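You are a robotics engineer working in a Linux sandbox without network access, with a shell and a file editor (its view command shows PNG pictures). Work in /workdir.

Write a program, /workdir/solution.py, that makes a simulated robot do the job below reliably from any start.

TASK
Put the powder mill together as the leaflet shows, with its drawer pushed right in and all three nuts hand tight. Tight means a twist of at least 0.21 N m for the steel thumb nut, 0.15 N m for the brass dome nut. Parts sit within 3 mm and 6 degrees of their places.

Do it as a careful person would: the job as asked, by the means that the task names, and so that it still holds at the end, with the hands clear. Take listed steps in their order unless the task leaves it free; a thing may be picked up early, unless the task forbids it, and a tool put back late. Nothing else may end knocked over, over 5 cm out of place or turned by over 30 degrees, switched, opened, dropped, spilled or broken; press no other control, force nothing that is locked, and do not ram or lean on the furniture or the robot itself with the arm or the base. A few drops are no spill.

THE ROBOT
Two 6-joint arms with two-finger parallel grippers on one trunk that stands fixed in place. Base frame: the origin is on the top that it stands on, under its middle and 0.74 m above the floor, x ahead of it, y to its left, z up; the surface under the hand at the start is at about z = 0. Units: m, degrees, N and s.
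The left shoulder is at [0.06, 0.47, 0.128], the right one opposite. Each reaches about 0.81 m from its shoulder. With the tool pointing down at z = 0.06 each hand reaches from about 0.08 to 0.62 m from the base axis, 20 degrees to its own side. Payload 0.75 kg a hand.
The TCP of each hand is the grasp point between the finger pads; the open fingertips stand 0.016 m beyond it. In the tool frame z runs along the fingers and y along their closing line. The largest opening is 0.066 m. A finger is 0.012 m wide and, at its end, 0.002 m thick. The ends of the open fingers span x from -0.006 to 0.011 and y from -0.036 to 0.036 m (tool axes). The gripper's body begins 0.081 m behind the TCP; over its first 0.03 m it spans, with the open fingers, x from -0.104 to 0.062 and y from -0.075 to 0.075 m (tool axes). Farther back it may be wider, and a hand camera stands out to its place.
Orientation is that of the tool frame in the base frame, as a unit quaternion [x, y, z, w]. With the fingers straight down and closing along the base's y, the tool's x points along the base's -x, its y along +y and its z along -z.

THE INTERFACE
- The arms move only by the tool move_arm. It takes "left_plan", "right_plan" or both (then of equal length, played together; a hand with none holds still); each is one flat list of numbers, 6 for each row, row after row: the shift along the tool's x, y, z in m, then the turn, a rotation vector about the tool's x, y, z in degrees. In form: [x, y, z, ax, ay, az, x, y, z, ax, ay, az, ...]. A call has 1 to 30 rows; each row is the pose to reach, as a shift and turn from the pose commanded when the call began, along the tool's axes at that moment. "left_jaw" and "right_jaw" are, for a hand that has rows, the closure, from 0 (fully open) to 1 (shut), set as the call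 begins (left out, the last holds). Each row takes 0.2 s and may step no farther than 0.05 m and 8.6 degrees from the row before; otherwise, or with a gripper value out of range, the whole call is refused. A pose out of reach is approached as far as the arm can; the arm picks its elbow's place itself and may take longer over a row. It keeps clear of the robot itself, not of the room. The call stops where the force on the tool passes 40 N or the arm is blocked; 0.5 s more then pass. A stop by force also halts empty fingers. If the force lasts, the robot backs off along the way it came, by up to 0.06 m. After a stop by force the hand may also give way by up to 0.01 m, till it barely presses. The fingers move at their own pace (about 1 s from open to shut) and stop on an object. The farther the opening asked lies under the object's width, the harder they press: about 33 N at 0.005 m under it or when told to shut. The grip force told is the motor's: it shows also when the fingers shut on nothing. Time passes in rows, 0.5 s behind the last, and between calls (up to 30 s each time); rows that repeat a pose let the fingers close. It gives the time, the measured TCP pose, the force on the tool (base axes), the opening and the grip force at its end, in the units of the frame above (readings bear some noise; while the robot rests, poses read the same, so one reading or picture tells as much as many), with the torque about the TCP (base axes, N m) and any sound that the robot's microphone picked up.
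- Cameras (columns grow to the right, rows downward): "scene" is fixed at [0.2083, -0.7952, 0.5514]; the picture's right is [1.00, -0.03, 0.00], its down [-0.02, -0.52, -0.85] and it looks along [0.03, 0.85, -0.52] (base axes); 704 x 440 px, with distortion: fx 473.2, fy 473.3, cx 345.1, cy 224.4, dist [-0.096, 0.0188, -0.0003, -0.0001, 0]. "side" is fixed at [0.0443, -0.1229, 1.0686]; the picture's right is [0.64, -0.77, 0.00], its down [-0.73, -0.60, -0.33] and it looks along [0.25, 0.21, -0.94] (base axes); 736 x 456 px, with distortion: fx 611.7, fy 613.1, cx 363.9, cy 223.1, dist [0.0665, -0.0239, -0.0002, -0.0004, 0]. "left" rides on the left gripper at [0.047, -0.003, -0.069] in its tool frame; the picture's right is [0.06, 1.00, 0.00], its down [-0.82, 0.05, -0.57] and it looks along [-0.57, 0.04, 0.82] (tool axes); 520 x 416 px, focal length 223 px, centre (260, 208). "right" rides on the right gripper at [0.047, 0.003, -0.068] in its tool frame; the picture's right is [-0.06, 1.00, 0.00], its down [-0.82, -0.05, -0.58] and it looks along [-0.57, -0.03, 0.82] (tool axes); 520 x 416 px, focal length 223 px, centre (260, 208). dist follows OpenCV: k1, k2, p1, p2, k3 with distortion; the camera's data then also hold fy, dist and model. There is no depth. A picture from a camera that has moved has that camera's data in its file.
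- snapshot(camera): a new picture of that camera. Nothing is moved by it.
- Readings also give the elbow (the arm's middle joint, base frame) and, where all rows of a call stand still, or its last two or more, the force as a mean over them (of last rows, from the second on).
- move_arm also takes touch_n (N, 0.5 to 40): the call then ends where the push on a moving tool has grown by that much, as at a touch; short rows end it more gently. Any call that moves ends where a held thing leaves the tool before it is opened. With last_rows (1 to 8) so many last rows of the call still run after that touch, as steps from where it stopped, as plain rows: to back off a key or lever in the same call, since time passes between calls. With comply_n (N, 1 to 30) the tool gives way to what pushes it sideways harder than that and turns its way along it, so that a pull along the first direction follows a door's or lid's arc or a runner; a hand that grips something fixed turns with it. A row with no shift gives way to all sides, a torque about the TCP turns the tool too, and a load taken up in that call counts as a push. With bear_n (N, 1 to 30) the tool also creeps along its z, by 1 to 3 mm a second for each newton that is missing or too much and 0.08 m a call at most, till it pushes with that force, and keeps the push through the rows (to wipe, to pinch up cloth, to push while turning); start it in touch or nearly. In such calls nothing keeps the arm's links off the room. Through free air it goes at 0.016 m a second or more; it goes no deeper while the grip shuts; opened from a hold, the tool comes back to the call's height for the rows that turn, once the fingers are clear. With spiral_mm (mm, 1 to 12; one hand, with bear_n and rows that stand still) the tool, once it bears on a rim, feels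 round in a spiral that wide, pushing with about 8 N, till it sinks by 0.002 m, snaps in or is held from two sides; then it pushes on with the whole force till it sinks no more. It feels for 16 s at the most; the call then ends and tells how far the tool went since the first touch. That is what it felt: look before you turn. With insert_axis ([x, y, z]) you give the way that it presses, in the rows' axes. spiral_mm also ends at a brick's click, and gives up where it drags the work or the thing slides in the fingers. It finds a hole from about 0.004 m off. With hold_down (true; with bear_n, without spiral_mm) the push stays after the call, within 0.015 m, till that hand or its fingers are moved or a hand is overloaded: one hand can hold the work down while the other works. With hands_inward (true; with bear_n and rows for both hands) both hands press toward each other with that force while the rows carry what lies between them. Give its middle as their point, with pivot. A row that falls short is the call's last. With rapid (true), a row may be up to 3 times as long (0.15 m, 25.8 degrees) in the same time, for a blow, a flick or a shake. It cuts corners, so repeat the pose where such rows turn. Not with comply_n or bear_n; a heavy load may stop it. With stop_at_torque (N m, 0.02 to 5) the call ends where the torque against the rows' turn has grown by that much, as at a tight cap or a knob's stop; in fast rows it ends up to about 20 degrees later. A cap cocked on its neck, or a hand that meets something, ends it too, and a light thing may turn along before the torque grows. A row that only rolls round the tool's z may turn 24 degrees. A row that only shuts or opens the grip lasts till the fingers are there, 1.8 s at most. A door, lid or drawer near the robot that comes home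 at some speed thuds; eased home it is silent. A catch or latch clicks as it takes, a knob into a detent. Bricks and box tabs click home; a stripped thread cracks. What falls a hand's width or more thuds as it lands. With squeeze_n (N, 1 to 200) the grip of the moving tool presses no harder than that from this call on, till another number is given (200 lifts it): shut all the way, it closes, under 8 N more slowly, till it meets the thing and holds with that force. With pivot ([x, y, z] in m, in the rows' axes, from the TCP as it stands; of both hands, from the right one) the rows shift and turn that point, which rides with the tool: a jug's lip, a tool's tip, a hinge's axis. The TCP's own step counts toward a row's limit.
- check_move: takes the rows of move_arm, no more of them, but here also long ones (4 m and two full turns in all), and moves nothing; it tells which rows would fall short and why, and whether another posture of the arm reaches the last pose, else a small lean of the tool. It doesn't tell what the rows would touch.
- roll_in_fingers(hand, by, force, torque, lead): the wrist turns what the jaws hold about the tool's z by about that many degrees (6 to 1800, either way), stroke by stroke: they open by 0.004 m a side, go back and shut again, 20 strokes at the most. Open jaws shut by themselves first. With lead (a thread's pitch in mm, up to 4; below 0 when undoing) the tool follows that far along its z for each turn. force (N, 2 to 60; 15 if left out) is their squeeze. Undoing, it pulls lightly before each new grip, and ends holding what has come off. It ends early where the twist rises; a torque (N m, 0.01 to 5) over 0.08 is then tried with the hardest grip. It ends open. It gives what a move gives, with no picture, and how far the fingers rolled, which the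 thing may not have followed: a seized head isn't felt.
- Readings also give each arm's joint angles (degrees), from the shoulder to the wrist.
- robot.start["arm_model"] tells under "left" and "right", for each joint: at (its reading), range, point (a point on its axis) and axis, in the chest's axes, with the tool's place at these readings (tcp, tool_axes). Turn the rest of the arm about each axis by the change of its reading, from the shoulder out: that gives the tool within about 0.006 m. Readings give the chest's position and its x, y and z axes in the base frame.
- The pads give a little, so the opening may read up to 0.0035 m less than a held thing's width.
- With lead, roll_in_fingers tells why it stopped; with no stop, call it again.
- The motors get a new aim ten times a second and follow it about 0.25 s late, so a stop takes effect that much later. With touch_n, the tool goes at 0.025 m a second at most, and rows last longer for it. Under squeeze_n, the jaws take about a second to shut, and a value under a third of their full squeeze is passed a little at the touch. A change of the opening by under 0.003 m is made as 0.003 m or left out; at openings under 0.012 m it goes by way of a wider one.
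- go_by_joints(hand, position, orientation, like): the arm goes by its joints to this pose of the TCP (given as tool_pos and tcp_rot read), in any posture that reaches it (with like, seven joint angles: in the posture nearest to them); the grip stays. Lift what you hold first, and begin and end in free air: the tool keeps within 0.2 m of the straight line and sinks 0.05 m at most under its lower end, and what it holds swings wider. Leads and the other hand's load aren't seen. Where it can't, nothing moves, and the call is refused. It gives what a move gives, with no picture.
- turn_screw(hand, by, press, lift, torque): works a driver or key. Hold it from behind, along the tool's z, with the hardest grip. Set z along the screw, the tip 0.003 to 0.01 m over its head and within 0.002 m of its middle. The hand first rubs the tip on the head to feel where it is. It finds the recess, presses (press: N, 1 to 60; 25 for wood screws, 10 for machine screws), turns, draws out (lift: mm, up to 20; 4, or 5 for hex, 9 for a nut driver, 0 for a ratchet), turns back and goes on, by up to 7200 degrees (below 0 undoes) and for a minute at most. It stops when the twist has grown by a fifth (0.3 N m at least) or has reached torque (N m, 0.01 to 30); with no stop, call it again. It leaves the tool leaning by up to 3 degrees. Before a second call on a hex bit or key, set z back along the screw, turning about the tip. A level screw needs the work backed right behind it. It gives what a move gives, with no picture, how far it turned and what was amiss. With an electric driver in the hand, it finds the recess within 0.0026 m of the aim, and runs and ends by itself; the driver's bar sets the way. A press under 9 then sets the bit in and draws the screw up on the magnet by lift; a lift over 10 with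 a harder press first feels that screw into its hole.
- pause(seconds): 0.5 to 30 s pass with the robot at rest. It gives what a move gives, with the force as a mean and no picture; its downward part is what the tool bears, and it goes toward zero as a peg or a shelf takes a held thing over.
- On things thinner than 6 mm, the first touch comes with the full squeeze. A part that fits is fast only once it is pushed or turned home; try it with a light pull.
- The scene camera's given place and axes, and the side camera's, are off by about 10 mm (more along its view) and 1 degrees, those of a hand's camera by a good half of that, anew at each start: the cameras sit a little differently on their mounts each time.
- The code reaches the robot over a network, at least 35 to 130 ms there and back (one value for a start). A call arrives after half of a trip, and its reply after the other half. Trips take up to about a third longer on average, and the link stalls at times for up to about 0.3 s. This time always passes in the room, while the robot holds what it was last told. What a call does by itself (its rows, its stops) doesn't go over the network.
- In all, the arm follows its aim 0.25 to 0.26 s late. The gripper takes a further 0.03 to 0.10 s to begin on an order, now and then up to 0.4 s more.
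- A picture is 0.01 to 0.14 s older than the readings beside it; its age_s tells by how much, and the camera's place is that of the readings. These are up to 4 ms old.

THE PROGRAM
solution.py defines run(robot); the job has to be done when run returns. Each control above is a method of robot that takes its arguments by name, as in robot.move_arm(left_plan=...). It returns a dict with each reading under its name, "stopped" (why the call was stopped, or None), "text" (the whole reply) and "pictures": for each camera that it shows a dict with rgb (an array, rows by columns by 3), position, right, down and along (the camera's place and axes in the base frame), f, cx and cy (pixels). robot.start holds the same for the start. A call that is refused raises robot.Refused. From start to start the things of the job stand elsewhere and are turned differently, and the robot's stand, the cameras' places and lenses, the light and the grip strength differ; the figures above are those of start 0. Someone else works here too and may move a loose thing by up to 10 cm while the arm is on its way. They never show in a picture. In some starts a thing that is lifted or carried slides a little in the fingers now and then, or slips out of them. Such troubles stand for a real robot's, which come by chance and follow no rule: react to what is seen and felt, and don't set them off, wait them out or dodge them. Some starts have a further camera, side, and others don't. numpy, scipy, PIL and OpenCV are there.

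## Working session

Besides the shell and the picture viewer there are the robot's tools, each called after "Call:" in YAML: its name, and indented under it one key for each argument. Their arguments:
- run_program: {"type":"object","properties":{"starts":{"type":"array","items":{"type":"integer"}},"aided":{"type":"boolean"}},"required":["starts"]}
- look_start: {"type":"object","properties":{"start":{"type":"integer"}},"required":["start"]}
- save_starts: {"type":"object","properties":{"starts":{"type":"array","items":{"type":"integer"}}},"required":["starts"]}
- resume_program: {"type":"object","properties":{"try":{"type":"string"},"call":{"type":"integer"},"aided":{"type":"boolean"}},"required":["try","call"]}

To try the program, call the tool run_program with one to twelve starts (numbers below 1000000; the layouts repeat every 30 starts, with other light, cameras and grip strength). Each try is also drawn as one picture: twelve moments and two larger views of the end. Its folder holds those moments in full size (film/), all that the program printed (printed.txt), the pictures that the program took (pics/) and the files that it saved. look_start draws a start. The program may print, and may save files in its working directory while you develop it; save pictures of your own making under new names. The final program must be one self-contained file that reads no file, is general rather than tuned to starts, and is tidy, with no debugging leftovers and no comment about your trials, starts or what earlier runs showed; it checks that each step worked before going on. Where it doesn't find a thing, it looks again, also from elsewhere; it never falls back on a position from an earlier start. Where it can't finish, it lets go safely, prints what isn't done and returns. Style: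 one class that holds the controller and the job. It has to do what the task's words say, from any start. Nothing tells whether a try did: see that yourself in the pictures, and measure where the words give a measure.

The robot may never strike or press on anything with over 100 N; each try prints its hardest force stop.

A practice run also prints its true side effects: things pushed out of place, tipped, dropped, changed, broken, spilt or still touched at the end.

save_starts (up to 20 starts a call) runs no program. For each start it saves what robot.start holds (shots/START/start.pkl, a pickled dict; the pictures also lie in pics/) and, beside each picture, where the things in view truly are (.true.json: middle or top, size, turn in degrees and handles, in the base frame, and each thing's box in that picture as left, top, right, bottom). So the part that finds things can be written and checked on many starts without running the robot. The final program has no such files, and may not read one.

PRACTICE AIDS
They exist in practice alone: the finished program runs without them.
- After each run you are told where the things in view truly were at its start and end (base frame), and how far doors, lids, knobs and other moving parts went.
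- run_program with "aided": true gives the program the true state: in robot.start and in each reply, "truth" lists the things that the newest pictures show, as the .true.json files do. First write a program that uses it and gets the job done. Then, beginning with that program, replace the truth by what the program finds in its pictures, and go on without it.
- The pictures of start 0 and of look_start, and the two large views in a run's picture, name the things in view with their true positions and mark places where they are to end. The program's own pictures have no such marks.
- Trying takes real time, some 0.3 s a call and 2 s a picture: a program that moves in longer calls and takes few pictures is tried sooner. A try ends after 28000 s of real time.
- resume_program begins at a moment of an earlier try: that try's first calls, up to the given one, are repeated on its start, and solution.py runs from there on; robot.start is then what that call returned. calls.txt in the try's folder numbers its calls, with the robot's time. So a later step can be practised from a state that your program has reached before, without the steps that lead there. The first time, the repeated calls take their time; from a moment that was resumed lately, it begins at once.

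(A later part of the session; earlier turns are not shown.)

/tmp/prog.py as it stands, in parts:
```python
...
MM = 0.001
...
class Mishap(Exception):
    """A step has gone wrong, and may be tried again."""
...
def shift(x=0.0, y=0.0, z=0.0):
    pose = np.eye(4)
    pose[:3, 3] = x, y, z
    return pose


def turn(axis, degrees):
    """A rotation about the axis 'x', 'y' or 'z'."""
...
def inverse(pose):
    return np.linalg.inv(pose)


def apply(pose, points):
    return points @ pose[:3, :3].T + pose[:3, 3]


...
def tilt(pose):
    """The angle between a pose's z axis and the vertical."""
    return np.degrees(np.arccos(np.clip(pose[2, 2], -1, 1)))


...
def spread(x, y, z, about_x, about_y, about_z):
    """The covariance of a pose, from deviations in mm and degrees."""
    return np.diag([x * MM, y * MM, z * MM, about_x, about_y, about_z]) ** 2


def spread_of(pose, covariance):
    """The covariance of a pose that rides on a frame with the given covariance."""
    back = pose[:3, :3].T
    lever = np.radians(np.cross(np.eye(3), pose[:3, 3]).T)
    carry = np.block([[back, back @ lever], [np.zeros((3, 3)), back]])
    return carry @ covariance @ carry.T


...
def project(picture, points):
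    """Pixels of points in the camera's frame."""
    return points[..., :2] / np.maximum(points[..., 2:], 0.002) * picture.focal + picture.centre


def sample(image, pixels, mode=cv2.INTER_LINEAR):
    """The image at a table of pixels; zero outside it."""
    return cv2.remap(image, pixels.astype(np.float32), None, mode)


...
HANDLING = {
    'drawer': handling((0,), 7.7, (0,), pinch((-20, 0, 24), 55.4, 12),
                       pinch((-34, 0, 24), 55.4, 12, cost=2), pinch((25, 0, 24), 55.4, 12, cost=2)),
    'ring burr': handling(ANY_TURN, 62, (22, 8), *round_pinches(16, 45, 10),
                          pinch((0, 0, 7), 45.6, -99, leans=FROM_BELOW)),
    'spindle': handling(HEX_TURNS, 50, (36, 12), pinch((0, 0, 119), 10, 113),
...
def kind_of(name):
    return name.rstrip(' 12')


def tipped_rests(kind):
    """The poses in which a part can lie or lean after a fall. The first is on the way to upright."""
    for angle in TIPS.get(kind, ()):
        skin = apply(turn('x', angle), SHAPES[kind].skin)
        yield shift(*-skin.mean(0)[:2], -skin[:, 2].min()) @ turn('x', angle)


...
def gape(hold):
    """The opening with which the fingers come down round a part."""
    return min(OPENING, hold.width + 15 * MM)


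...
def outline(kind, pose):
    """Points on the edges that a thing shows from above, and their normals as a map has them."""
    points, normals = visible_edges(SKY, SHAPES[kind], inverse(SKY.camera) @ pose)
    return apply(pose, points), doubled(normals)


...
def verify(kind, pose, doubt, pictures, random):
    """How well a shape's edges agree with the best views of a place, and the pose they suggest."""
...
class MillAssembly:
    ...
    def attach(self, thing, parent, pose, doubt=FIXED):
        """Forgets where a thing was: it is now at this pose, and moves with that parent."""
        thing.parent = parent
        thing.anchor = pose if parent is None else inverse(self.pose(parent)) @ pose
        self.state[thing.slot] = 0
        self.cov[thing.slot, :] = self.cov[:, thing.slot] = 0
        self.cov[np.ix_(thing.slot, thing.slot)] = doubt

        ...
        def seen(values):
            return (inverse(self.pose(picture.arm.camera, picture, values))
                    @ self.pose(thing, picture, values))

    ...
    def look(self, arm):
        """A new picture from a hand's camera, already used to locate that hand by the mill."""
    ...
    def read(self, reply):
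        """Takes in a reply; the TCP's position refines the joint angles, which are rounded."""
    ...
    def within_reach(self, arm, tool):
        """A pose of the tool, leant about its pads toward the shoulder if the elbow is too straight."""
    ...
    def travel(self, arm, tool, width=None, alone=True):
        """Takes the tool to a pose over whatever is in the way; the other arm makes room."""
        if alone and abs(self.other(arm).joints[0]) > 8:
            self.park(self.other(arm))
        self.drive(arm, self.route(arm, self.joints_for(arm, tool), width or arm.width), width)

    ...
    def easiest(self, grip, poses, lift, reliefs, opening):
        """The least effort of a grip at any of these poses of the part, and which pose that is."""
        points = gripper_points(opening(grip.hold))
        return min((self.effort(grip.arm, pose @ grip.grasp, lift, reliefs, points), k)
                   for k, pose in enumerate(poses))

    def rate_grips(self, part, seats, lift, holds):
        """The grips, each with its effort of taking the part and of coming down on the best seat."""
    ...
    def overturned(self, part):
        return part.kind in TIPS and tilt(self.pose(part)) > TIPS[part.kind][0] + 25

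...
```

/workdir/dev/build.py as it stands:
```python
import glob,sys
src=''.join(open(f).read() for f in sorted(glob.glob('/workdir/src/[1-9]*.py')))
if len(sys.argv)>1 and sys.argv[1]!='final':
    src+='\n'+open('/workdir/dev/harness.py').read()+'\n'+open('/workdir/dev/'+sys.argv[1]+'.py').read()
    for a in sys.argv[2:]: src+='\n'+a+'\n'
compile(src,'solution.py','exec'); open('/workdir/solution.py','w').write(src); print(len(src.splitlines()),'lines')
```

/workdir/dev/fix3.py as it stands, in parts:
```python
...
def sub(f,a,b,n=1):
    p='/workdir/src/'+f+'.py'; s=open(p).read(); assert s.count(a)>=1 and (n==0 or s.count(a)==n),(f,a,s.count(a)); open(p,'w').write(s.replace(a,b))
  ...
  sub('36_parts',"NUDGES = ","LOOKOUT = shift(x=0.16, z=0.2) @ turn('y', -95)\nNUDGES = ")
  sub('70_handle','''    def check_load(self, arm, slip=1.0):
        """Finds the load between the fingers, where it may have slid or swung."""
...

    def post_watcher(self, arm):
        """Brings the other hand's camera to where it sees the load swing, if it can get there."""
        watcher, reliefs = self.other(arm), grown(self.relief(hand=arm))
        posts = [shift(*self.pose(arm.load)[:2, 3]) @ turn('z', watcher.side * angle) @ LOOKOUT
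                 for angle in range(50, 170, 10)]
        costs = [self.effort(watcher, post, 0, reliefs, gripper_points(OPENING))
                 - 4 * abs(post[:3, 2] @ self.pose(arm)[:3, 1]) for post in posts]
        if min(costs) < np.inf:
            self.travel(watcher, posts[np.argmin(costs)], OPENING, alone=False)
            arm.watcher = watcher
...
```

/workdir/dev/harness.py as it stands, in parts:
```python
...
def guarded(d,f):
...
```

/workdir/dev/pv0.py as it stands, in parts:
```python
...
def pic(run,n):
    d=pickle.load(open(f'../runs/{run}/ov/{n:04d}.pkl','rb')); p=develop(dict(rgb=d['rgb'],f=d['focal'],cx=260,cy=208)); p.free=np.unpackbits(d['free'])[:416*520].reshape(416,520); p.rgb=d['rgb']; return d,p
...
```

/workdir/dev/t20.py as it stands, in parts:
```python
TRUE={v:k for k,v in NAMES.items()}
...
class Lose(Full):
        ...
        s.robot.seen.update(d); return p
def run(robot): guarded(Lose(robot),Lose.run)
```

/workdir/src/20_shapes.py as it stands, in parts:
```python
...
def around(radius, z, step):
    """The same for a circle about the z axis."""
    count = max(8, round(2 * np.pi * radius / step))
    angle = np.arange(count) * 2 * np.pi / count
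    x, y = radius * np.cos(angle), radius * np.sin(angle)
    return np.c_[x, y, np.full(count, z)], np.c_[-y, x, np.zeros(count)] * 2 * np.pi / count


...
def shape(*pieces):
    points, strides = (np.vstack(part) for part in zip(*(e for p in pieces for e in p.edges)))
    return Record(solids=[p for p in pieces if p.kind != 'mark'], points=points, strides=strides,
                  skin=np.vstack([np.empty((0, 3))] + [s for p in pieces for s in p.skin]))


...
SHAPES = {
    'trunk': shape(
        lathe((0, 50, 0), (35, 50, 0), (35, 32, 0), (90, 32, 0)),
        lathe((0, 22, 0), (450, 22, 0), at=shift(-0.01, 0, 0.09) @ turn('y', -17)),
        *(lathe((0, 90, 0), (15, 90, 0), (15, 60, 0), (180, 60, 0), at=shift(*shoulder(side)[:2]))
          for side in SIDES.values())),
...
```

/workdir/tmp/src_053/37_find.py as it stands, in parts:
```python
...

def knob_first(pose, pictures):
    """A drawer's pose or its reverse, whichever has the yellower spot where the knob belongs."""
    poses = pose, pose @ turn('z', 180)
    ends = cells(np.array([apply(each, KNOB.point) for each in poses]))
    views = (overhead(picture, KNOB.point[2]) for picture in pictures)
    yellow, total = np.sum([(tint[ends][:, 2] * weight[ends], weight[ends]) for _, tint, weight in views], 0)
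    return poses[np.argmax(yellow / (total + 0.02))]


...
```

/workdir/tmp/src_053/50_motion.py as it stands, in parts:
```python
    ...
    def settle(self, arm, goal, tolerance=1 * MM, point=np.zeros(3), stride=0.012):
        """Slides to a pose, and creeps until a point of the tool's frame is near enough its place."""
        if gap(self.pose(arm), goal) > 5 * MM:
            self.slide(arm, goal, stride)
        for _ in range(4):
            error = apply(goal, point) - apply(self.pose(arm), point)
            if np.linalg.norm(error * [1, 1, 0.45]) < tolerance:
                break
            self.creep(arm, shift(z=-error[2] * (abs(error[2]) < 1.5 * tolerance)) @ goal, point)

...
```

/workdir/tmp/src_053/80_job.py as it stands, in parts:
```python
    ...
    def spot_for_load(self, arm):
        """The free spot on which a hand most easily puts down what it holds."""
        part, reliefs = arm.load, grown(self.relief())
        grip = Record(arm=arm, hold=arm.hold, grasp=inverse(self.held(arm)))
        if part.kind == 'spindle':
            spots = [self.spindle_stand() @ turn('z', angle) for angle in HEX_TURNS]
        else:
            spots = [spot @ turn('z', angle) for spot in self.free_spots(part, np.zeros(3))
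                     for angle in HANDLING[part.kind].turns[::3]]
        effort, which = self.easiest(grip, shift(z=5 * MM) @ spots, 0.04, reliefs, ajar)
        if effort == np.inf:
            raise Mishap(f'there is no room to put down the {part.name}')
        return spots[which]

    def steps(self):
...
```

```bash
cd /workdir/runs; for s in 304 316 327; do echo "== $s"; grep -n -E "=====|!!|FOUND| take |taken|let go" 054_start$s/log.txt | awk '/tighten the dome/{p=1} p' | cut -c1-200 | head -30; done; ls 054_start304 | head -50
```

```text
== 304
379:===== tighten the dome nut # 622
383:!! lost dome nut
388:!! #648 tighten the dome nut: the fingers missed the dome nut
390:  FOUND dome nut [329.  -3. 194.] tilt 0 TRUE [([0.288, -0.133, 0.01], 177.0, 136)]
396:!! #665 tighten the dome nut: the dome nut is not on its seat
399:  FOUND dome nut [ 291. -128.    9.] tilt 0 TRUE [([0.288, -0.133, 0.01], 177.0, 136)]
401: take dome nut right pinch [0. 0. 7.] cost 1.2+1.2+2.5
406:  taken w 0.0253 true [ -27.  -129.4   -8. ] y180 t134 est [ -26.7 -128.7   -0. ] y50 t0.0
527:!! #852 tighten the dome nut: the dome nut does not go down
547:===== let go # 875
550:let go: there is no room to put down the dome nut
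553:let go: there is no room to put down the dome nut
556:let go: there is no room to put down the dome nut
559:let go: there is no room to put down the dome nut
562:let go: there is no room to put down the dome nut
565:let go: there is no room to put down the dome nut
568:let go: there is no room to put down the dome nut
571:let go: there is no room to put down the dome nut
574:let go: there is no room to put down the dome nut
576:!! calls 911 steps 15 wall 1124 cpu 129 {'go_by_joints': (46, 37), 'move_arm': (618, 785), 'snapshot': (247, 120)}
== 316
420:===== tighten the dome nut # 719
424:!! lost dome nut
429:!! #744 tighten the dome nut: the fingers missed the dome nut
431:  FOUND dome nut [343.  16. 194.] tilt 0 TRUE [([0.317, 0.128, 0.013], -77.0, 90)]
437:!! #762 tighten the dome nut: the dome nut is not on its seat
440:  FOUND dome nut [323. 132.   9.] tilt 0 TRUE [([0.317, 0.128, 0.013], -77.0, 90)]
442: take dome nut left pinch [0. 0. 7.] cost 1.1+1.7+2.4
447:  taken w 0.0208 true [ -7.2 119.   -3. ] y-84 t90 est [ -5.7 117.6   0. ] y97 t0.0
565:!! #944 tighten the dome nut: the dome nut does not go down
585:===== let go # 965
588:let go: there is no room to put down the dome nut
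591:let go: there is no room to put down the dome nut
594:let go: there is no room to put down the dome nut
597:let go: there is no room to put down the dome nut
600:let go: there is no room to put down the dome nut
603:let go: there is no room to put down the dome nut
606:let go: there is no room to put down the dome nut
609:let go: there is no room to put down the dome nut
612:let go: there is no room to put down the dome nut
614:!! calls 996 steps 15 wall 1176 cpu 139 {'go_by_joints': (48, 36), 'move_arm': (676, 819), 'snapshot': (272, 124)}
== 327
388:===== tighten the dome nut # 662
392:!! #674 tighten the dome nut: the left arm fell short: stopped in row 5 (left hand): the force on the tool passed its limit at 40 N (the readings are from after the stop); the commanded pose is no
395:  FOUND dome nut [341.  11. 194.] tilt 0 TRUE [([0.342, 0.013, 0.195], 154.0, 0)]
401:!! #688 tighten the dome nut: the dome nut is not on its seat
404:  FOUND dome nut [128. 101.   9.] tilt 0 TRUE [([0.132, 0.105, 0.013], -44.0, 90)]
406: take dome nut left pinch [0. 0. 7.] cost 0.6+0.7+2.8
411:  taken w 0.0204 true [-214.   94.   -5.] y-69 t87 est [-212.4   88.2    0. ] y106 t0.0
547:!! #913 tighten the dome nut: the dome nut does not go down
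559:  let go dome nut w 0.0203
561:  FOUND dome nut [216. 238.   9.] tilt 0 TRUE [([0.218, 0.241, 0.012], -39.0, 90)]
563: take dome nut left pinch [0. 0. 7.] cost 1.4+0.7+2.8
568:  taken w 0.0208 true [-128.  227.   -3.] y-43 t89 est [-126.2  225.    -0. ] y136 t0.0
598:!! #1008 tighten the dome nut: the left arm fell short: stopped in row 1 (left hand): the force on the tool passed its limit at 40 N (the readings are from after the stop); the commanded pose is n
610:  let go dome nut w 0.0207
612:  FOUND dome nut [218. 240.   9.] tilt 0 TRUE [([0.222, 0.243, 0.012], -45.0, 90)]
614: take dome nut left pinch [0. 0. 7.] cost 1.7+0.7+2.4
619:  taken w 0.0208 true [-123.  229.   -3.] y-45 t90 est [-122.2  228.1    0. ] y-44 t0.0
731:  let go dome nut w 0.0208
737:!! #1243 tighten the dome nut: the dome nut is not on its seat
740:  FOUND dome nut [506. -15.   9.] tilt 0 TRUE [([0.503, -0.013, 0.01], -73.0, 136)]
742: take dome nut right pinch [0. 0. 7.] cost 2.1+4.5+2.5
748:  taken w 0.0256 true [160. -26.  -5.] y-74 t135 est [164.7 -23.7   0. ] y-104 t0.0
890:!! #1491 tighten the dome nut: the dome nut does not go down
901:===== let go # 1500
907:    self.attempt('let go', self.free_hands)
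910:    print('=====',title,'#',s.robot.n,flush=True); r=super().attempt(title,step)
929:!! crashed SystemExit: too many calls
930:!! calls 1501 steps 15 wall 2384 cpu 185 {'go_by_joints': (26, 33), 'move_arm': (1065, 1868), 'snapshot': (409, 251)}
calls.txt
ck_01.pkl
ck_02.pkl
ck_03.pkl
ck_04.pkl
ck_05.pkl
ck_06.pkl
ck_07.pkl
ck_08.pkl
ck_09.pkl
ck_10.pkl
ck_10m1.pkl
ck_10m2.pkl
ck_11.pkl
ck_12.pkl
ck_13.pkl
ck_14.pkl
ck_15.pkl
ck_15m1.pkl
ck_15m2.pkl
film
film.png
lags.pkl
log.txt
ov
pics
printed.txt
solution.py
```

```bash
cd /workdir/dev; cat harness.py; cat t19.py | tail -20
```

```text
import pickle, os, time, traceback
from PIL import Image
np.set_printoptions(linewidth=200,suppress=True,precision=2)
U=np.array([1000,1000,1000,1,1,1.])
RESUME=None; VERBOSE=1; OVERLAY=True; MAXCALLS=1100; UNTIL=99; import sys
_develop=develop
def develop(shot): p=_develop(shot); p.rgb=shot['rgb']; return p
class Spy:
    def __init__(s,robot,n=0): s.r=robot; s.n=n; s.start=robot.start; s.Refused=robot.Refused; s.truth=robot.start.get('truth'); s.last=robot.start; s.wall={}; s.seen={}
    def __getattr__(s,k):
        f=getattr(s.r,k)
        def call(**a):
            s.n+=1
            if s.n>MAXCALLS: raise SystemExit('too many calls')
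            t0=time.time(); rep=f(**a); w=s.wall.setdefault(k,[0,0]); w[0]+=1; w[1]+=time.time()-t0
            if rep.get('truth'): s.truth=rep['truth']
            if 't' in rep: s.last=rep
            extra={x:v for x,v in rep.items() if not x.startswith(('left_','right_','chest','stopped in','stops so far')) and x not in('text','pictures','truth','t','taken') and 'allow a turn' not in x and v is not None}
            if extra: print(f'  #{s.n} {k}',str(extra)[:200])
            return rep
        return call
NAMES={'powder drawer':'drawer','ring burr':'ring burr','burr spindle':'spindle','brass hopper':'hopper','green bridge bar':'bridge bar','cream spacer collar':'collar','red crank':'crank','steel thumb nut':'thumb nut','brass dome nut':'dome nut'}
def truepose(t):
    k=NAMES[t['name']]; x,y=t['centre'][:2]; z=t['foot_top_z'][0]; yaw=t['yaw']
    if k=='drawer': return shift(x,y,z)@turn('z',yaw+90)@shift(x=.0087)
    if k=='crank': return shift(x,y,z)@turn('z',yaw)@shift(x=-.0367)
    return shift(x,y,z)@turn('z',yaw)
class Dev(MillAssembly):
    def __init__(s,robot):
        if RESUME:
            d=pickle.load(open(RESUME,'rb')); n=d.pop('n'); s.__dict__.update(d); s.robot=Spy(robot,n)
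            for a in s.arms: a.__dict__.setdefault('elbow_trim',0)
            for t in s.things.values():
                if t.kind in SHAPES: t.shape=SHAPES[t.kind]
        else: super().__init__(Spy(robot))
        s.pic=None
    def checkpoint(s,tag):
        d={k:v for k,v in s.__dict__.items() if k not in('robot','pic')}; d['n']=s.robot.n
        sh={n:t.shape for n,t in s.things.items()}
        for t in s.things.values():
            if t.kind in SHAPES: t.shape=None
        pickle.dump(d,open(f'ck_{tag}.pkl','wb'))
        for n,t in s.things.items(): t.shape=sh[n]
        print(f'== checkpoint {tag} call {s.robot.n} t={s.robot.last["t"]}',flush=True)
    def fit(s,thing,picture,moved):
        r=super().fit(thing,picture,moved); s.fits.append(r.agreement); return r
    fits=[]
    def find(s,thing,picture,*a,**k):
        p0=inverse(s.pose(picture.arm.camera,picture))@s.pose(thing,picture); s.fits=[]
        r=super().find(thing,picture,*a,**k)
        d=untwist(inverse(p0)@inverse(s.pose(picture.arm.camera,picture))@s.pose(thing,picture))*U
        if max(s.fits)>-1 and (thing.name!='mill' or not r or np.abs(d).max()>2):
            print(f'  #{getattr(picture,"n",s.robot.n)} fit {thing.name} {r} a={np.round(s.fits,2)} d={np.round(d,1)}')
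        return r
    def look(s,arm):
        s.flush(); s.pic=super().look(arm); s.pic.n=s.robot.n; return s.pic
    def send(s,*a,**k):
        s.flush(); return super().send(*a,**k)
    def flush(s):
        p,s.pic=s.pic,None
        if p is None or not OVERLAY: return
        C=inverse(s.pose(p.arm.camera,p)); sc=[(t.shape,C@s.pose(t,p)) for t in s.things.values()]
        os.makedirs('ov',exist_ok=True)
        E=[project(p,apply(M,visible_edges(p,sh,M,sc[:k]+sc[k+1:])[0])) for k,(sh,M) in enumerate(sc)]
        pickle.dump(dict(rgb=p.rgb,free=np.packbits(p.free),focal=p.focal,edges=np.vstack([np.empty((0,2))]+E),poses={n:(t.kind,M) for (n,t),(_,M) in zip(s.things.items(),sc)},cam=inverse(C),tool=s.pose(p.arm,p),joints=p.joints[p.arm.name],arm=p.arm.name,width=p.width,truth=s.robot.truth),open(f'ov/{p.n:04d}.pkl','wb'))
    def report(s):
        for a in s.arms: print(a.name,'base',s.state[a.slot[:6]]*U,'off',s.state[a.slot[6:12]],'eye',s.state[a.camera.slot]*U,'trim',a.trim)
    def truth(s,kind):
        for t in s.robot.truth or []:
            if NAMES.get(t["name"])==kind and (kind!="thumb nut" or t["centre"][2]>.012):
                m=inverse(s.pose(s.things['mill'])) if 'mill' in s.things else np.eye(4)
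                print('  truth',kind,'mill frame',np.round(apply(m,np.array(t['centre']))*1000,1),'z',t['foot_top_z'],'yaw',round(t['yaw']-heading(inverse(m)),1),'tilt',t['tilt'])
def guarded(d,f):
    out=sys.stdout; sys.stdout=open('log.txt','w',buffering=1); t0=time.time(); c0=time.process_time()
    try: f(d)
    except (Exception,SystemExit): traceback.print_exc(file=sys.stdout); print('!! crashed',traceback.format_exc().splitlines()[-1])
    pickle.dump(getattr(d,'lags',[]),open('lags.pkl','wb'))
    d.flush(); print('!! calls',d.robot.n,'steps',getattr(d,'done',0),f'wall {time.time()-t0:.0f} cpu {time.process_time()-c0:.0f}',{k:(v[0],round(v[1])) for k,v in d.robot.wall.items()})
    sys.stdout.close(); sys.stdout=out
    print(*[l[3:130] for l in open('log.txt').read().splitlines() if l.startswith('!!')][-10:],sep='\n')
    def checkpoint(s,tag):
        super().checkpoint(tag); pickle.dump(s.lags,open('lags.pkl','wb'))
    def let_go(s,arm):
        print('  let go',arm.load.name,'w',arm.width); return super().let_go(arm)
def run(robot): guarded(Full(robot),Full.run)

class After(Full):
    """resumes right after a slip"""
    def __init__(s,robot):
        super().__init__(robot); s.read(robot.start); s.sought=SOUGHT; s.first=True
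        for a in s.arms: a.aim=a.joints
    def put_in(s,name):
        if s.first: s.first=False; raise Mishap('slipped (resumed)')
        return super().put_in(name)
    def look(s,arm):
        p=super().look(arm)
        for t in s.robot.truth or []:
            if t['name']==TRUE[kind_of(SOUGHT)] and s.robot.seen.get(0)!=(t['centre'],t['tilt']): s.robot.seen[0]=t['centre'],t['tilt']; print('      TRUE',t['centre'],t['yaw'],t['tilt'])
        return p
def run(robot): guarded(After(robot),After.run)
```

```bash
cd /workdir/runs; sed -n '398,412p;520,552p' 054_start304/log.txt | cut -c1-200; grep -n checkpoint 054_start{304,316,327}/log.txt | grep 15m
```

```text
 located dome nut[ 291. -128.] missing []
  FOUND dome nut [ 291. -128.    9.] tilt 0 TRUE [([0.288, -0.133, 0.01], 177.0, 136)]
== checkpoint 15m2 call 700 t=923.8
 take dome nut right pinch [0. 0. 7.] cost 1.2+1.2+2.5
  #704 fit dome nut True a=[0.59 0.58] d=[ 0.3 -1.1  0.  -0.  -0.   0. ]
    settle 2 err [ 0.6  0.6 -0.8] rot 0.9 elbow 120 -0.0
  #707 fit dome nut True a=[0.55 0.55] d=[-0.2 -0.1  0.  -0.   0.  -0. ]
    settle 4 err [ 1.   0.3 -0.8] rot 1.1 elbow 121 0.0
  taken w 0.0253 true [ -27.  -129.4   -8. ] y180 t134 est [ -26.7 -128.7   -0. ] y50 t0.0
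  #714 fit dome nut True a=[0.59 0.66 0.65] d=[-0.8 -1.3  2.1 -0.4  1.   0. ]
     load true [ -26.  -129.3   21. ] y-179 t134 est [ -25.2 -130.1   31.6] y50 t1.2 w 0.0253
  #718 fit dome nut True a=[0.47 0.5  0.51] d=[-0.1  0.   1.3 -0.7 -0.8 -0. ]
     load true [  0.8   0.5 191. ] y-155 t134 est [  0.4  -1.2 202.7] y75 t1.0 w 0.0253
    settle 3 err [0.4 0.4 0.1] rot 0.5 elbow 66 -0.0
  #722 fit dome nut True a=[0.44 0.46 0.46] d=[ 0.  -0.   0.6 -0.3 -0.4 -0. ]
     load true [ -1.3   1.4 188. ] y-158 t137 est [ -1.6   1.  202.1] y75 t1.2 w 0.0253
    settle 2 err [ 0.6 -0.1  0.6] rot 0.3 elbow 67 0.0
  #848 fit dome nut True a=[0.55 0.55 0.56] d=[ 0.   0.   0.1 -0.1  0.1  0. ]
     load true [  3.8   0.8 188. ] y-156 t136 est [  3.    0.8 202.6] y75 t0.5 w 0.0253
  press left 11.7 F [10.4, 15.3, 6.7] off [ 0.4 -0.3 11.7 -0.3 -0.8  0. ]
  #852 fit dome nut True a=[0.48 0.53 0.53] d=[ 0.   0.  -0.1 -0.1  0.2  0. ]
     load true [  3.8   0.8 182. ] y-157 t136 est [  2.9   0.9 196.8] y75 t0.7 w 0.0253
!! #852 tighten the dome nut: the dome nut does not go down
tighten the dome nut: the dome nut does not go down
  #856 fit dome nut True a=[0.57 0.56 0.57] d=[-0.1 -0.   0.6 -0.1  0.  -0. ]
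     load true [  3.7   1.8 187. ] y-157 t136 est [  3.2   1.4 202.6] y75 t0.9 w 0.0253
tighten the dome nut: there is no room to put down the dome nut
  #859 fit dome nut True a=[0.48 0.52 0.51] d=[ 0.1  0.  -0.3 -0.   0.4  0. ]
     load true [  4.6   2.9 188. ] y-158 t136 est [  3.7   2.6 202.9] y75 t0.8 w 0.0253
tighten the dome nut: there is no room to put down the dome nut
  #863 fit dome nut True a=[0.47 0.54 0.5 ] d=[ 0.   0.  -0.1 -0.1  0.   0. ]
     load true [  4.6   2.9 188. ] y-158 t136 est [  3.9   3.  203. ] y75 t0.9 w 0.0253
tighten the dome nut: there is no room to put down the dome nut
  #867 fit dome nut True a=[0.48 0.52 0.51] d=[-0.   0.  -0.  -0.1  0.1  0. ]
     load true [  4.6   2.9 188. ] y-158 t136 est [  3.9   3.  202.9] y75 t0.9 w 0.0253
tighten the dome nut: there is no room to put down the dome nut
  #871 fit dome nut True a=[0.47 0.53 0.52] d=[ 0.   0.  -0.  -0.  -0.1 -0. ]
     load true [  4.6   2.9 188. ] y-158 t136 est [  3.9   3.  202.8] y75 t1.0 w 0.0253
tighten the dome nut: there is no room to put down the dome nut
  #875 fit dome nut True a=[0.47 0.52 0.51] d=[ 0.   0.  -0.  -0.  -0.1 -0. ]
     load true [  4.6   2.9 188. ] y-158 t136 est [  3.9   3.  202.9] y75 t1.1 w 0.0253
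tighten the dome nut: there is no room to put down the dome nut
===== let go # 875
  #879 fit dome nut True a=[0.47 0.55 0.53] d=[ 0.   0.  -0.  -0.   0.1  0. ]
     load true [  4.6   2.9 188. ] y-158 t136 est [  3.9   3.  202.9] y75 t1.0 w 0.0253
let go: there is no room to put down the dome nut
  #883 fit dome nut True a=[0.47 0.5  0.52] d=[-0.  -0.   0.  -0.  -0.1 -0. ]
     load true [  4.6   2.9 188. ] y-158 t136 est [  3.9   3.  202.9] y75 t1.1 w 0.0253
054_start304/log.txt:391:== checkpoint 15m1 call 654 t=867.2
054_start304/log.txt:400:== checkpoint 15m2 call 700 t=923.8
054_start316/log.txt:432:== checkpoint 15m1 call 750 t=913.3
054_start316/log.txt:441:== checkpoint 15m2 call 797 t=969.6
054_start327/log.txt:396:== checkpoint 15m1 call 678 t=925.1
054_start327/log.txt:405:== checkpoint 15m2 call 723 t=980.2
054_start327/log.txt:562:== checkpoint 15m3 call 964 t=1218.0
054_start327/log.txt:613:== checkpoint 15m4 call 1061 t=1336.8
054_start327/log.txt:741:== checkpoint 15m5 call 1278 t=1550.5
```

```bash
cd /workdir/dev; grep -n "def around" -A6 ../src/20_shapes.py; cat > fix40.py <<'EOF'
from fix3 import sub
sub('80_job', '''        effort, which = self.easiest(grip, shift(z=5 * MM) @ spots, 0.04, reliefs, ajar)
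        if effort == np.inf:
            raise Mishap(f'there is no room to put down the {part.name}')
        return spots[which]
''', '''        for height in (5 * MM, 12 * MM):
            effort, which = self.easiest(grip, shift(z=height) @ spots, 0.04, reliefs, ajar)
            if effort < np.inf:
                return spots[which]
        raise Mishap(f'there is no room to put down the {part.name}')
''')
sub('37_find', '''def knob_first(''', '''def yellow_misfit(picture, points):
    """By how many pixels the yellow patch at some points differs in form from their outline."""
    pixels = project(picture, apply(inverse(picture.camera), points))
    patches = cv2.connectedComponents(np.uint8(picture.light[..., 1] > 2.5 * picture.light[..., 2]))[1]
    under = sample(np.float32(patches), pixels[None], cv2.INTER_NEAREST)[0].astype(int)
    patch = np.argwhere(patches == np.bincount(under, under > 0).argmax())[:, ::-1]
    ways = around(1, 0, 0.2)[0][:, :2].T
    waves = np.fft.rfft((patch @ ways).max(0) - (pixels @ ways).max(0), norm='forward')
    return np.sqrt(2) * np.linalg.norm(waves[2:])


def knob_first(''')
sub('70_handle', '''    def post_watcher(''', '''    def examine(self, nut):
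        """Finds how the dome nut lies after a fall, which can't be told from afar either."""
        grip = min(self.rate_grips(nut, [], 0, HANDLING[nut.kind].pinches),
                   key=lambda grip: grip.cost + grip.take)
        if grip.take == np.inf:
            return
        over = shift(z=0.04) @ self.pose(nut) @ turn('z', grip.turn) @ grip.grasp
        self.travel(grip.arm, self.within_reach(grip.arm, over), gape(grip.hold))
        picture, least = self.look(grip.arm), 0.1
        place = shift(*apply(self.pose(nut), nut.shape.skin.mean(0))[:2])
        for rest in (np.eye(4), *tipped_rests(nut.kind)):
            doubt = spread_of(rest, spread(3, 3, 0.5, 1, 1, 7))
            for angle in range(0, 360, 20 if tilt(rest) else 120):
                score, pose = verify(nut.kind, place @ turn('z', angle) @ rest, doubt, [picture], self.random)
                score -= 0.25 * yellow_misfit(picture, apply(pose, nut.shape.skin))
                if score > least:
                    least = score
                    self.attach(nut, None, pose)

    def post_watcher(''')
sub('70_handle', '''        for _ in range(4):
            if self.overturned(part):
''', '''        for _ in range(4):
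            if part.kind in self.upset & {'dome nut'} and part.parent is None:
                self.examine(part)
            if self.overturned(part):
''')
EOF
python fix40.py; cat off.py | head -20; cat dn4.py | head -8
cat > dn8.py <<'EOF'
from dn4 import *
def one(s):
    run,n,name,tt,bt=s; d,p=pic(run,n); p.camera=d['cam']; kind=kind_of(name); pose=d['cam']@d['poses'][name][1]; rnd=np.random.default_rng(1)
    middle=shift(*apply(pose,SHAPES[kind].skin.mean(0))[:2]+rnd.normal(0,.002,2)); out=[]
    for rest in [np.eye(4),*tipped_rests(kind)]:
        R=[verify(kind,middle@turn('z',a)@rest,spread_of(rest,spread(3,3,.5,1,1,7)),[p],rnd) for a in range(0,360,20 if tilt(rest) else 120)]
        R=[(a,yellow_misfit(p,apply(P,SHAPES[kind].skin)),np.degrees(np.arctan2(P[1,2],P[0,2]))) for a,P in R]
        out.append(max((a-.25*m,a,m,round(y)) for a,m,y in R))
    return np.round(np.float64(out),2).tolist()
if __name__=='__main__':
    S=[s for s in S if s[2]=='dome nut']; S=[s for k,s in enumerate(S) if s[3]>20 or k%4==0]
    for s,r in zip(S,Pool(2).map(one,S)): print(s[0],s[1],s[3],'->',(0,90,135)[np.argmax([x[0] for x in r])],*r)
EOF
python dn8.py
```

```text
15:def around(radius, z, step):
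16-    """The same for a circle about the z axis."""
17-    count = max(8, round(2 * np.pi * radius / step))
18-    angle = np.arange(count) * 2 * np.pi / count
19-    x, y = radius * np.cos(angle), radius * np.sin(angle)
20-    return np.c_[x, y, np.full(count, z)], np.c_[-y, x, np.zeros(count)] * 2 * np.pi / count
21-
"""offline access to the whole program"""
import glob as _g
exec(compile(''.join(open(_f).read() for _f in sorted(_g.glob('/workdir/src/[1-9]*.py'))),'prog','exec'))
open('/tmp/prog.py','w').write(''.join(open(_f).read() for _f in sorted(_g.glob('/workdir/src/[1-9]*.py'))))
import pickle, json, sys, time
from PIL import Image
from lib import tile,dots
np.set_printoptions(linewidth=200,suppress=True,precision=2)
U=np.array([1000,1000,1000,1,1,1.])
LAY=pickle.load(open('/workdir/tmp/lay.pkl','rb'))
NAMES={'powder drawer':'drawer','ring burr':'ring burr','burr spindle':'spindle','brass hopper':'hopper','green bridge bar':'bridge bar','cream spacer collar':'collar','red crank':'crank','steel thumb nut':'thumb nut','brass dome nut':'dome nut'}
def truepose(t):
    k=NAMES[t['name']]; x,y=t['centre'][:2]; z=t['foot_top_z'][0]; yaw=t['yaw']
    if k=='drawer': return shift(x,y,z)@turn('z',yaw+90)@shift(x=.0087)
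    if k=='crank': return shift(x,y,z)@turn('z',yaw)@shift(x=-.0367)
    return shift(x,y,z)@turn('z',yaw)
def truemill(n):
    t=[t for t in LAY[n%30] if t['name']=='burr spindle'][0]
    return shift(*t['centre'][:2])@turn('z',t['yaw']+90)@shift(-.04,-.275)
STARTS=[120,135,140,142,148,129,143,123,141,149,138,130,144,132]
from pv0 import *
from multiprocessing import Pool
cv2.setNumThreads(1)
S=pickle.load(open('../tmp/dn2.pkl','rb'))
body=lathe((0, 12.5, 0), (12, 12.5, 0), (12, 9.8, 0), (16.2, 8.9, 0), (19.7, 6.3, 0),(21.4, 3.4, 0), (22, 0, 0))
for n in(12,24): SHAPES[f'k{n}']=shape(body,hole(3.8,0,0,0),*(line((12.5*np.cos(a),12.5*np.sin(a),1),(12.5*np.cos(a),12.5*np.sin(a),11)) for a in np.arange(n)*2*np.pi/n))
def iou(p,pose):
    out=np.ones(p.free.shape,np.uint8); sk=SHAPES['dome nut'].skin
031_start44 646 0 -> 0 [0.64, 0.75, 0.46, -155.0] [0.08, 0.36, 1.14, -89.0] [0.4, 0.52, 0.47, 71.0]
031_start49 801 0 -> 0 [0.61, 0.71, 0.42, -117.0] [-0.11, 0.3, 1.66, -173.0] [0.29, 0.46, 0.67, -15.0]
031_start53 672 0 -> 0 [0.51, 0.64, 0.54, 160.0] [0.02, 0.29, 1.09, -172.0] [0.28, 0.46, 0.73, 26.0]
033_start56 549 0 -> 0 [0.55, 0.66, 0.43, 173.0] [0.11, 0.33, 0.89, 168.0] [0.33, 0.48, 0.63, 9.0]
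033_start61 957 0 -> 0 [0.66, 0.75, 0.34, -40.0] [0.15, 0.35, 0.81, -109.0] [0.33, 0.56, 0.89, 88.0]
033_start66 767 0 -> 0 [0.57, 0.7, 0.51, 71.0] [0.07, 0.32, 1.01, -167.0] [0.32, 0.47, 0.63, 46.0]
035_start79 755 0 -> 0 [0.59, 0.7, 0.43, -118.0] [-0.23, 0.28, 2.02, -150.0] [0.23, 0.4, 0.66, -13.0]
039_start83 577 0 -> 0 [0.59, 0.73, 0.54, -154.0] [0.04, 0.33, 1.15, -173.0] [0.43, 0.6, 0.68, 27.0]
039_start87 748 0 -> 0 [0.6, 0.7, 0.38, 49.0] [-0.07, 0.32, 1.57, -72.0] [0.34, 0.45, 0.41, 25.0]
039_start93 599 0 -> 0 [0.63, 0.75, 0.47, -82.0] [0.18, 0.37, 0.78, -110.0] [0.36, 0.55, 0.77, 87.0]
041_start103 682 0 -> 0 [0.22, 0.62, 1.61, -121.0] [-0.07, 0.27, 1.34, 166.0] [0.11, 0.39, 1.1, 45.0]
041_start96 596 0 -> 0 [0.58, 0.7, 0.47, 17.0] [0.04, 0.32, 1.1, -169.0] [0.33, 0.51, 0.73, 27.0]
042_start105 529 0 -> 0 [0.6, 0.71, 0.42, -134.0] [0.12, 0.34, 0.9, 163.0] [0.34, 0.5, 0.64, -52.0]
042_start111 686 0 -> 0 [0.55, 0.65, 0.42, 39.0] [0.13, 0.33, 0.77, -172.0] [0.31, 0.51, 0.78, 31.0]
042_start115 578 0 -> 0 [0.5, 0.67, 0.68, -31.0] [0.1, 0.29, 0.79, -168.0] [0.23, 0.47, 0.98, 30.0]
043_start118 526 0 -> 0 [0.71, 0.78, 0.3, 79.0] [-0.1, 0.42, 2.09, -156.0] [0.27, 0.43, 0.62, -150.0]
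043_start155 595 0 -> 0 [0.62, 0.73, 0.44, 82.0] [0.09, 0.31, 0.88, -170.0] [0.35, 0.54, 0.77, 30.0]
043_start160 764 0 -> 0 [0.49, 0.67, 0.71, -170.0] [0.01, 0.36, 1.41, -137.0] [0.38, 0.55, 0.67, 44.0]
053_start181 564 0 -> 0 [0.4, 0.61, 0.87, -32.0] [-0.11, 0.29, 1.58, 14.0] [0.19, 0.37, 0.7, 106.0]
053_start237 608 0 -> 0 [0.65, 0.73, 0.3, 28.0] [-0.11, 0.33, 1.75, -112.0] [0.25, 0.37, 0.49, 108.0]
053_start267 667 0 -> 0 [0.68, 0.77, 0.34, -69.0] [-0.09, 0.33, 1.7, -73.0] [0.32, 0.46, 0.54, 28.0]
054_start304 704 136 -> 135 [0.38, 0.57, 0.74, -49.0] [-0.11, 0.38, 1.97, -31.0] [0.62, 0.71, 0.38, -28.0]
054_start316 659 0 -> 0 [0.75, 0.8, 0.19, -47.0] [-0.07, 0.34, 1.64, 152.0] [0.46, 0.59, 0.53, -52.0]
054_start316 800 90 -> 90 [0.01, 0.45, 1.77, 110.0] [0.22, 0.38, 0.63, -169.0] [-0.01, 0.42, 1.72, -64.0]
054_start322 630 0 -> 0 [0.53, 0.63, 0.4, -137.0] [0.12, 0.3, 0.75, 170.0] [0.28, 0.5, 0.88, 10.0]
054_start327 726 90 -> 90 [0.06, 0.53, 1.88, 75.0] [0.2, 0.38, 0.72, 44.0] [0.09, 0.45, 1.43, -68.0]
054_start327 967 90 -> 90 [0.01, 0.48, 1.87, 125.0] [0.23, 0.4, 0.67, 51.0] [0.01, 0.39, 1.52, -52.0]
054_start327 1064 90 -> 90 [0.05, 0.51, 1.87, -10.0] [0.26, 0.41, 0.61, 44.0] [-0.01, 0.4, 1.66, -52.0]
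054_start327 1281 136 -> 135 [0.29, 0.52, 0.9, -77.0] [-0.17, 0.27, 1.77, 90.0] [0.54, 0.68, 0.55, -167.0]
```

```bash
cd /workdir/dev; python - <<'EOF'
from fix3 import sub
sub('70_handle','picture, least = self.look(grip.arm), 0.1','picture, least = self.look(grip.arm), 0')
s=open('t20.py').read()
s=s.replace('''def run(robot): guarded(Lose(robot),Lose.run)''','''    def examine(s,nut):
        super().examine(nut); p=s.pose(nut); print('  EXAMINED',np.round(apply(p,nut.shape.skin.mean(0))*1000),'tilt %.0f dir %.0f'%(tilt(p),np.degrees(np.arctan2(p[1,2],p[0,2]))),'TRUE',s.robot.seen.get(TRUE['dome nut']))
def run(robot): guarded(Lose(robot),Lose.run)''')
open('t20.py','w').write(s)
EOF
python build.py t20 "MAXCALLS=1300" "UNTIL=16" "RESUME='/workdir/runs/054_start304/ck_15m2.pkl'"
```

```text
2202 lines
```

Call:
resume_program:
  try: "054_start304"
  call: 700
  aided: true

```text
start 304: the program ran to its end; ended at 1188 s after 173 calls; force stops 0; side effects: none; picture: runs/055_start304/film.png
truly, at the start (base frame, m): powder drawer middle [0.207, 0.162, 0.017], turned 30.0 degrees; ring burr middle [0.438, 0.362, 0.011], turned -87.0 degrees; burr spindle middle [0.391, 0.262, 0.078], turned -95.0 degrees; brass hopper middle [0.393, 0.131, 0.027], turned 73.0 degrees; green bridge bar middle [0.153, -0.18, 0.006], turned 99.0 degrees; cream spacer collar middle [0.447, -0.114, 0.009], turned 175.0 degrees; red crank middle [0.255, -0.206, 0.022], turned 80.0 degrees; steel thumb nut middle [0.201, -0.002, 0.007], turned 141.0 degrees; steel thumb nut middle [0.364, -0.128, 0.007], turned 104.0 degrees; brass dome nut middle [0.35, -0.184, 0.011], turned -71.0 degrees; mill leaflet middle [0.614, -0.01, 0.133], turned -95.0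 degrees; red spring clip middle [0.297, 0.442, 0.016], turned -88.0 degrees; red spring clip middle [0.392, 0.433, 0.016], turned -100.0 degrees
truly, at the end (base frame, m): powder drawer middle [0.309, -0.005, 0.025], turned -95.0 degrees; ring burr middle [0.326, -0.008, 0.073], turned -121.0 degrees; burr spindle middle [0.326, -0.007, 0.12], turned 105.0 degrees; brass hopper middle [0.327, -0.009, 0.097], turned 180.0 degrees; green bridge bar middle [0.326, -0.007, 0.136], turned 85.0 degrees; cream spacer collar middle [0.326, -0.007, 0.151], turned 156.0 degrees; red crank middle [0.34, -0.043, 0.182], turned -69.0 degrees; steel thumb nut middle [0.33, 0.044, 0.149], turned 47.0 degrees; steel thumb nut middle [0.321, -0.059, 0.156], turned 143.0 degrees; brass dome nut middle [0.327, -0.007, 0.189], turned -85.0 degrees; mill leaflet middle [0.614, -0.01, 0.133], turned -95.0 degrees; red spring clip middle [0.297, 0.442, 0.016], turned -88.0 degrees; red spring clip middle [0.392, 0.433, 0.016], turned -100.0 degrees; pale mould half middle [0.361, 0.526, 0.023], turned 0.0 degrees
calls 873 steps 16 wall 338 cpu 18 {'move_arm': (138, 294), 'snapshot': (29, 18), 'go_by_joints': (6, 10)}
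```

```bash
cd /workdir/runs; grep -E "=====|!!|FOUND|EXAM| take |taken|let go|CONFIRM|DRAWN" 055_start304/log.txt | cut -c1-200; cd ../dev; python build.py t20 "MAXCALLS=1300" "UNTIL=16" "RESUME='/workdir/runs/054_start316/ck_15m2.pkl'"
```

```text
===== tighten the dome nut # 700
  EXAMINED [ 292. -129.   12.] tilt 135 dir -26 TRUE [([0.288, -0.133, 0.01], 177.0, 136)]
 take dome nut right pinch [0. 0. 5.] cost 7.0+1.6+0.0
  taken w 0.0235 true [ -28.2 -127.5   -8. ] y-178 t135 est [ -32.2 -125.8   17.6] y-61 t135.8
  let go dome nut w 0.0235
 take dome nut right pinch [0. 0. 7.] cost 3.0+6.0+2.8
  taken w 0.0234 true [ -18.7 -155.8   -6. ] y64 t90 est [  -5.4 -161.    12.1] y155 t93.1
  let go dome nut w 0.0234
  CONFIRM dome nut true [ -1.3   1.4 185. ] y91 t0 est [ -0.  -0. 185.] y-44 t0.0
  DRAWN [0.25 0.33] idle 0.05
  DRAWN [0.16 0.19] idle 0.05
  DRAWN [0.24 0.24] idle 0.05
  CONFIRM dome nut true [ -0.3   1.4 179. ] y-80 t1 est [  0.   0. 178.] y-0 t0.0
!! calls 873 steps 16 wall 338 cpu 18 {'move_arm': (138, 294), 'snapshot': (29, 18), 'go_by_joints': (6, 10)}
2202 lines
```

Call:
resume_program:
  try: "054_start316"
  call: 797
  aided: true

```text
start 316: the program ran to its end; ended at 1338 s after 284 calls; force stops 0; side effects: none; picture: runs/056_start316/film.png
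truly, at the start (base frame, m): powder drawer middle [0.238, 0.164, 0.017], turned 176.0 degrees; ring burr middle [0.451, 0.328, 0.011], turned 104.0 degrees; burr spindle middle [0.342, 0.291, 0.078], turned -82.0 degrees; brass hopper middle [0.112, 0.132, 0.027], turned 149.0 degrees; green bridge bar middle [0.131, -0.197, 0.006], turned 23.0 degrees; cream spacer collar middle [0.479, -0.087, 0.009], turned -157.0 degrees; red crank middle [0.186, -0.069, 0.022], turned -120.0 degrees; steel thumb nut middle [0.293, -0.08, 0.007], turned 173.0 degrees; steel thumb nut middle [0.426, -0.188, 0.007], turned -90.0 degrees; brass dome nut middle [0.486, -0.242, 0.011], turned 5.0 degrees; mill leaflet middle [0.609, 0.047, 0.133], turned -82.0 degrees; red spring clip middle [0.304, 0.458, 0.016], turned -87.0 degrees; red spring clip middle [0.21, 0.445, 0.016], turned -75.0 degrees
truly, at the end (base frame, m): powder drawer middle [0.323, 0.01, 0.025], turned -82.0 degrees; ring burr middle [0.34, 0.013, 0.073], turned 23.0 degrees; burr spindle middle [0.339, 0.014, 0.122], turned -84.0 degrees; brass hopper middle [0.34, 0.012, 0.097], turned 23.0 degrees; green bridge bar middle [0.34, 0.014, 0.136], turned -82.0 degrees; cream spacer collar middle [0.34, 0.015, 0.151], turned -136.0 degrees; red crank middle [0.347, -0.022, 0.185], turned -78.0 degrees; steel thumb nut middle [0.333, 0.065, 0.149], turned 138.0 degrees; steel thumb nut middle [0.347, -0.038, 0.156], turned -127.0 degrees; brass dome nut middle [0.339, 0.015, 0.191], turned 85.0 degrees; mill leaflet middle [0.609, 0.047, 0.133], turned -82.0 degrees
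calls 1081 steps 16 wall 613 cpu 13 {'move_arm': (227, 544), 'snapshot': (35, 16), 'go_by_joints': (22, 40)}
```

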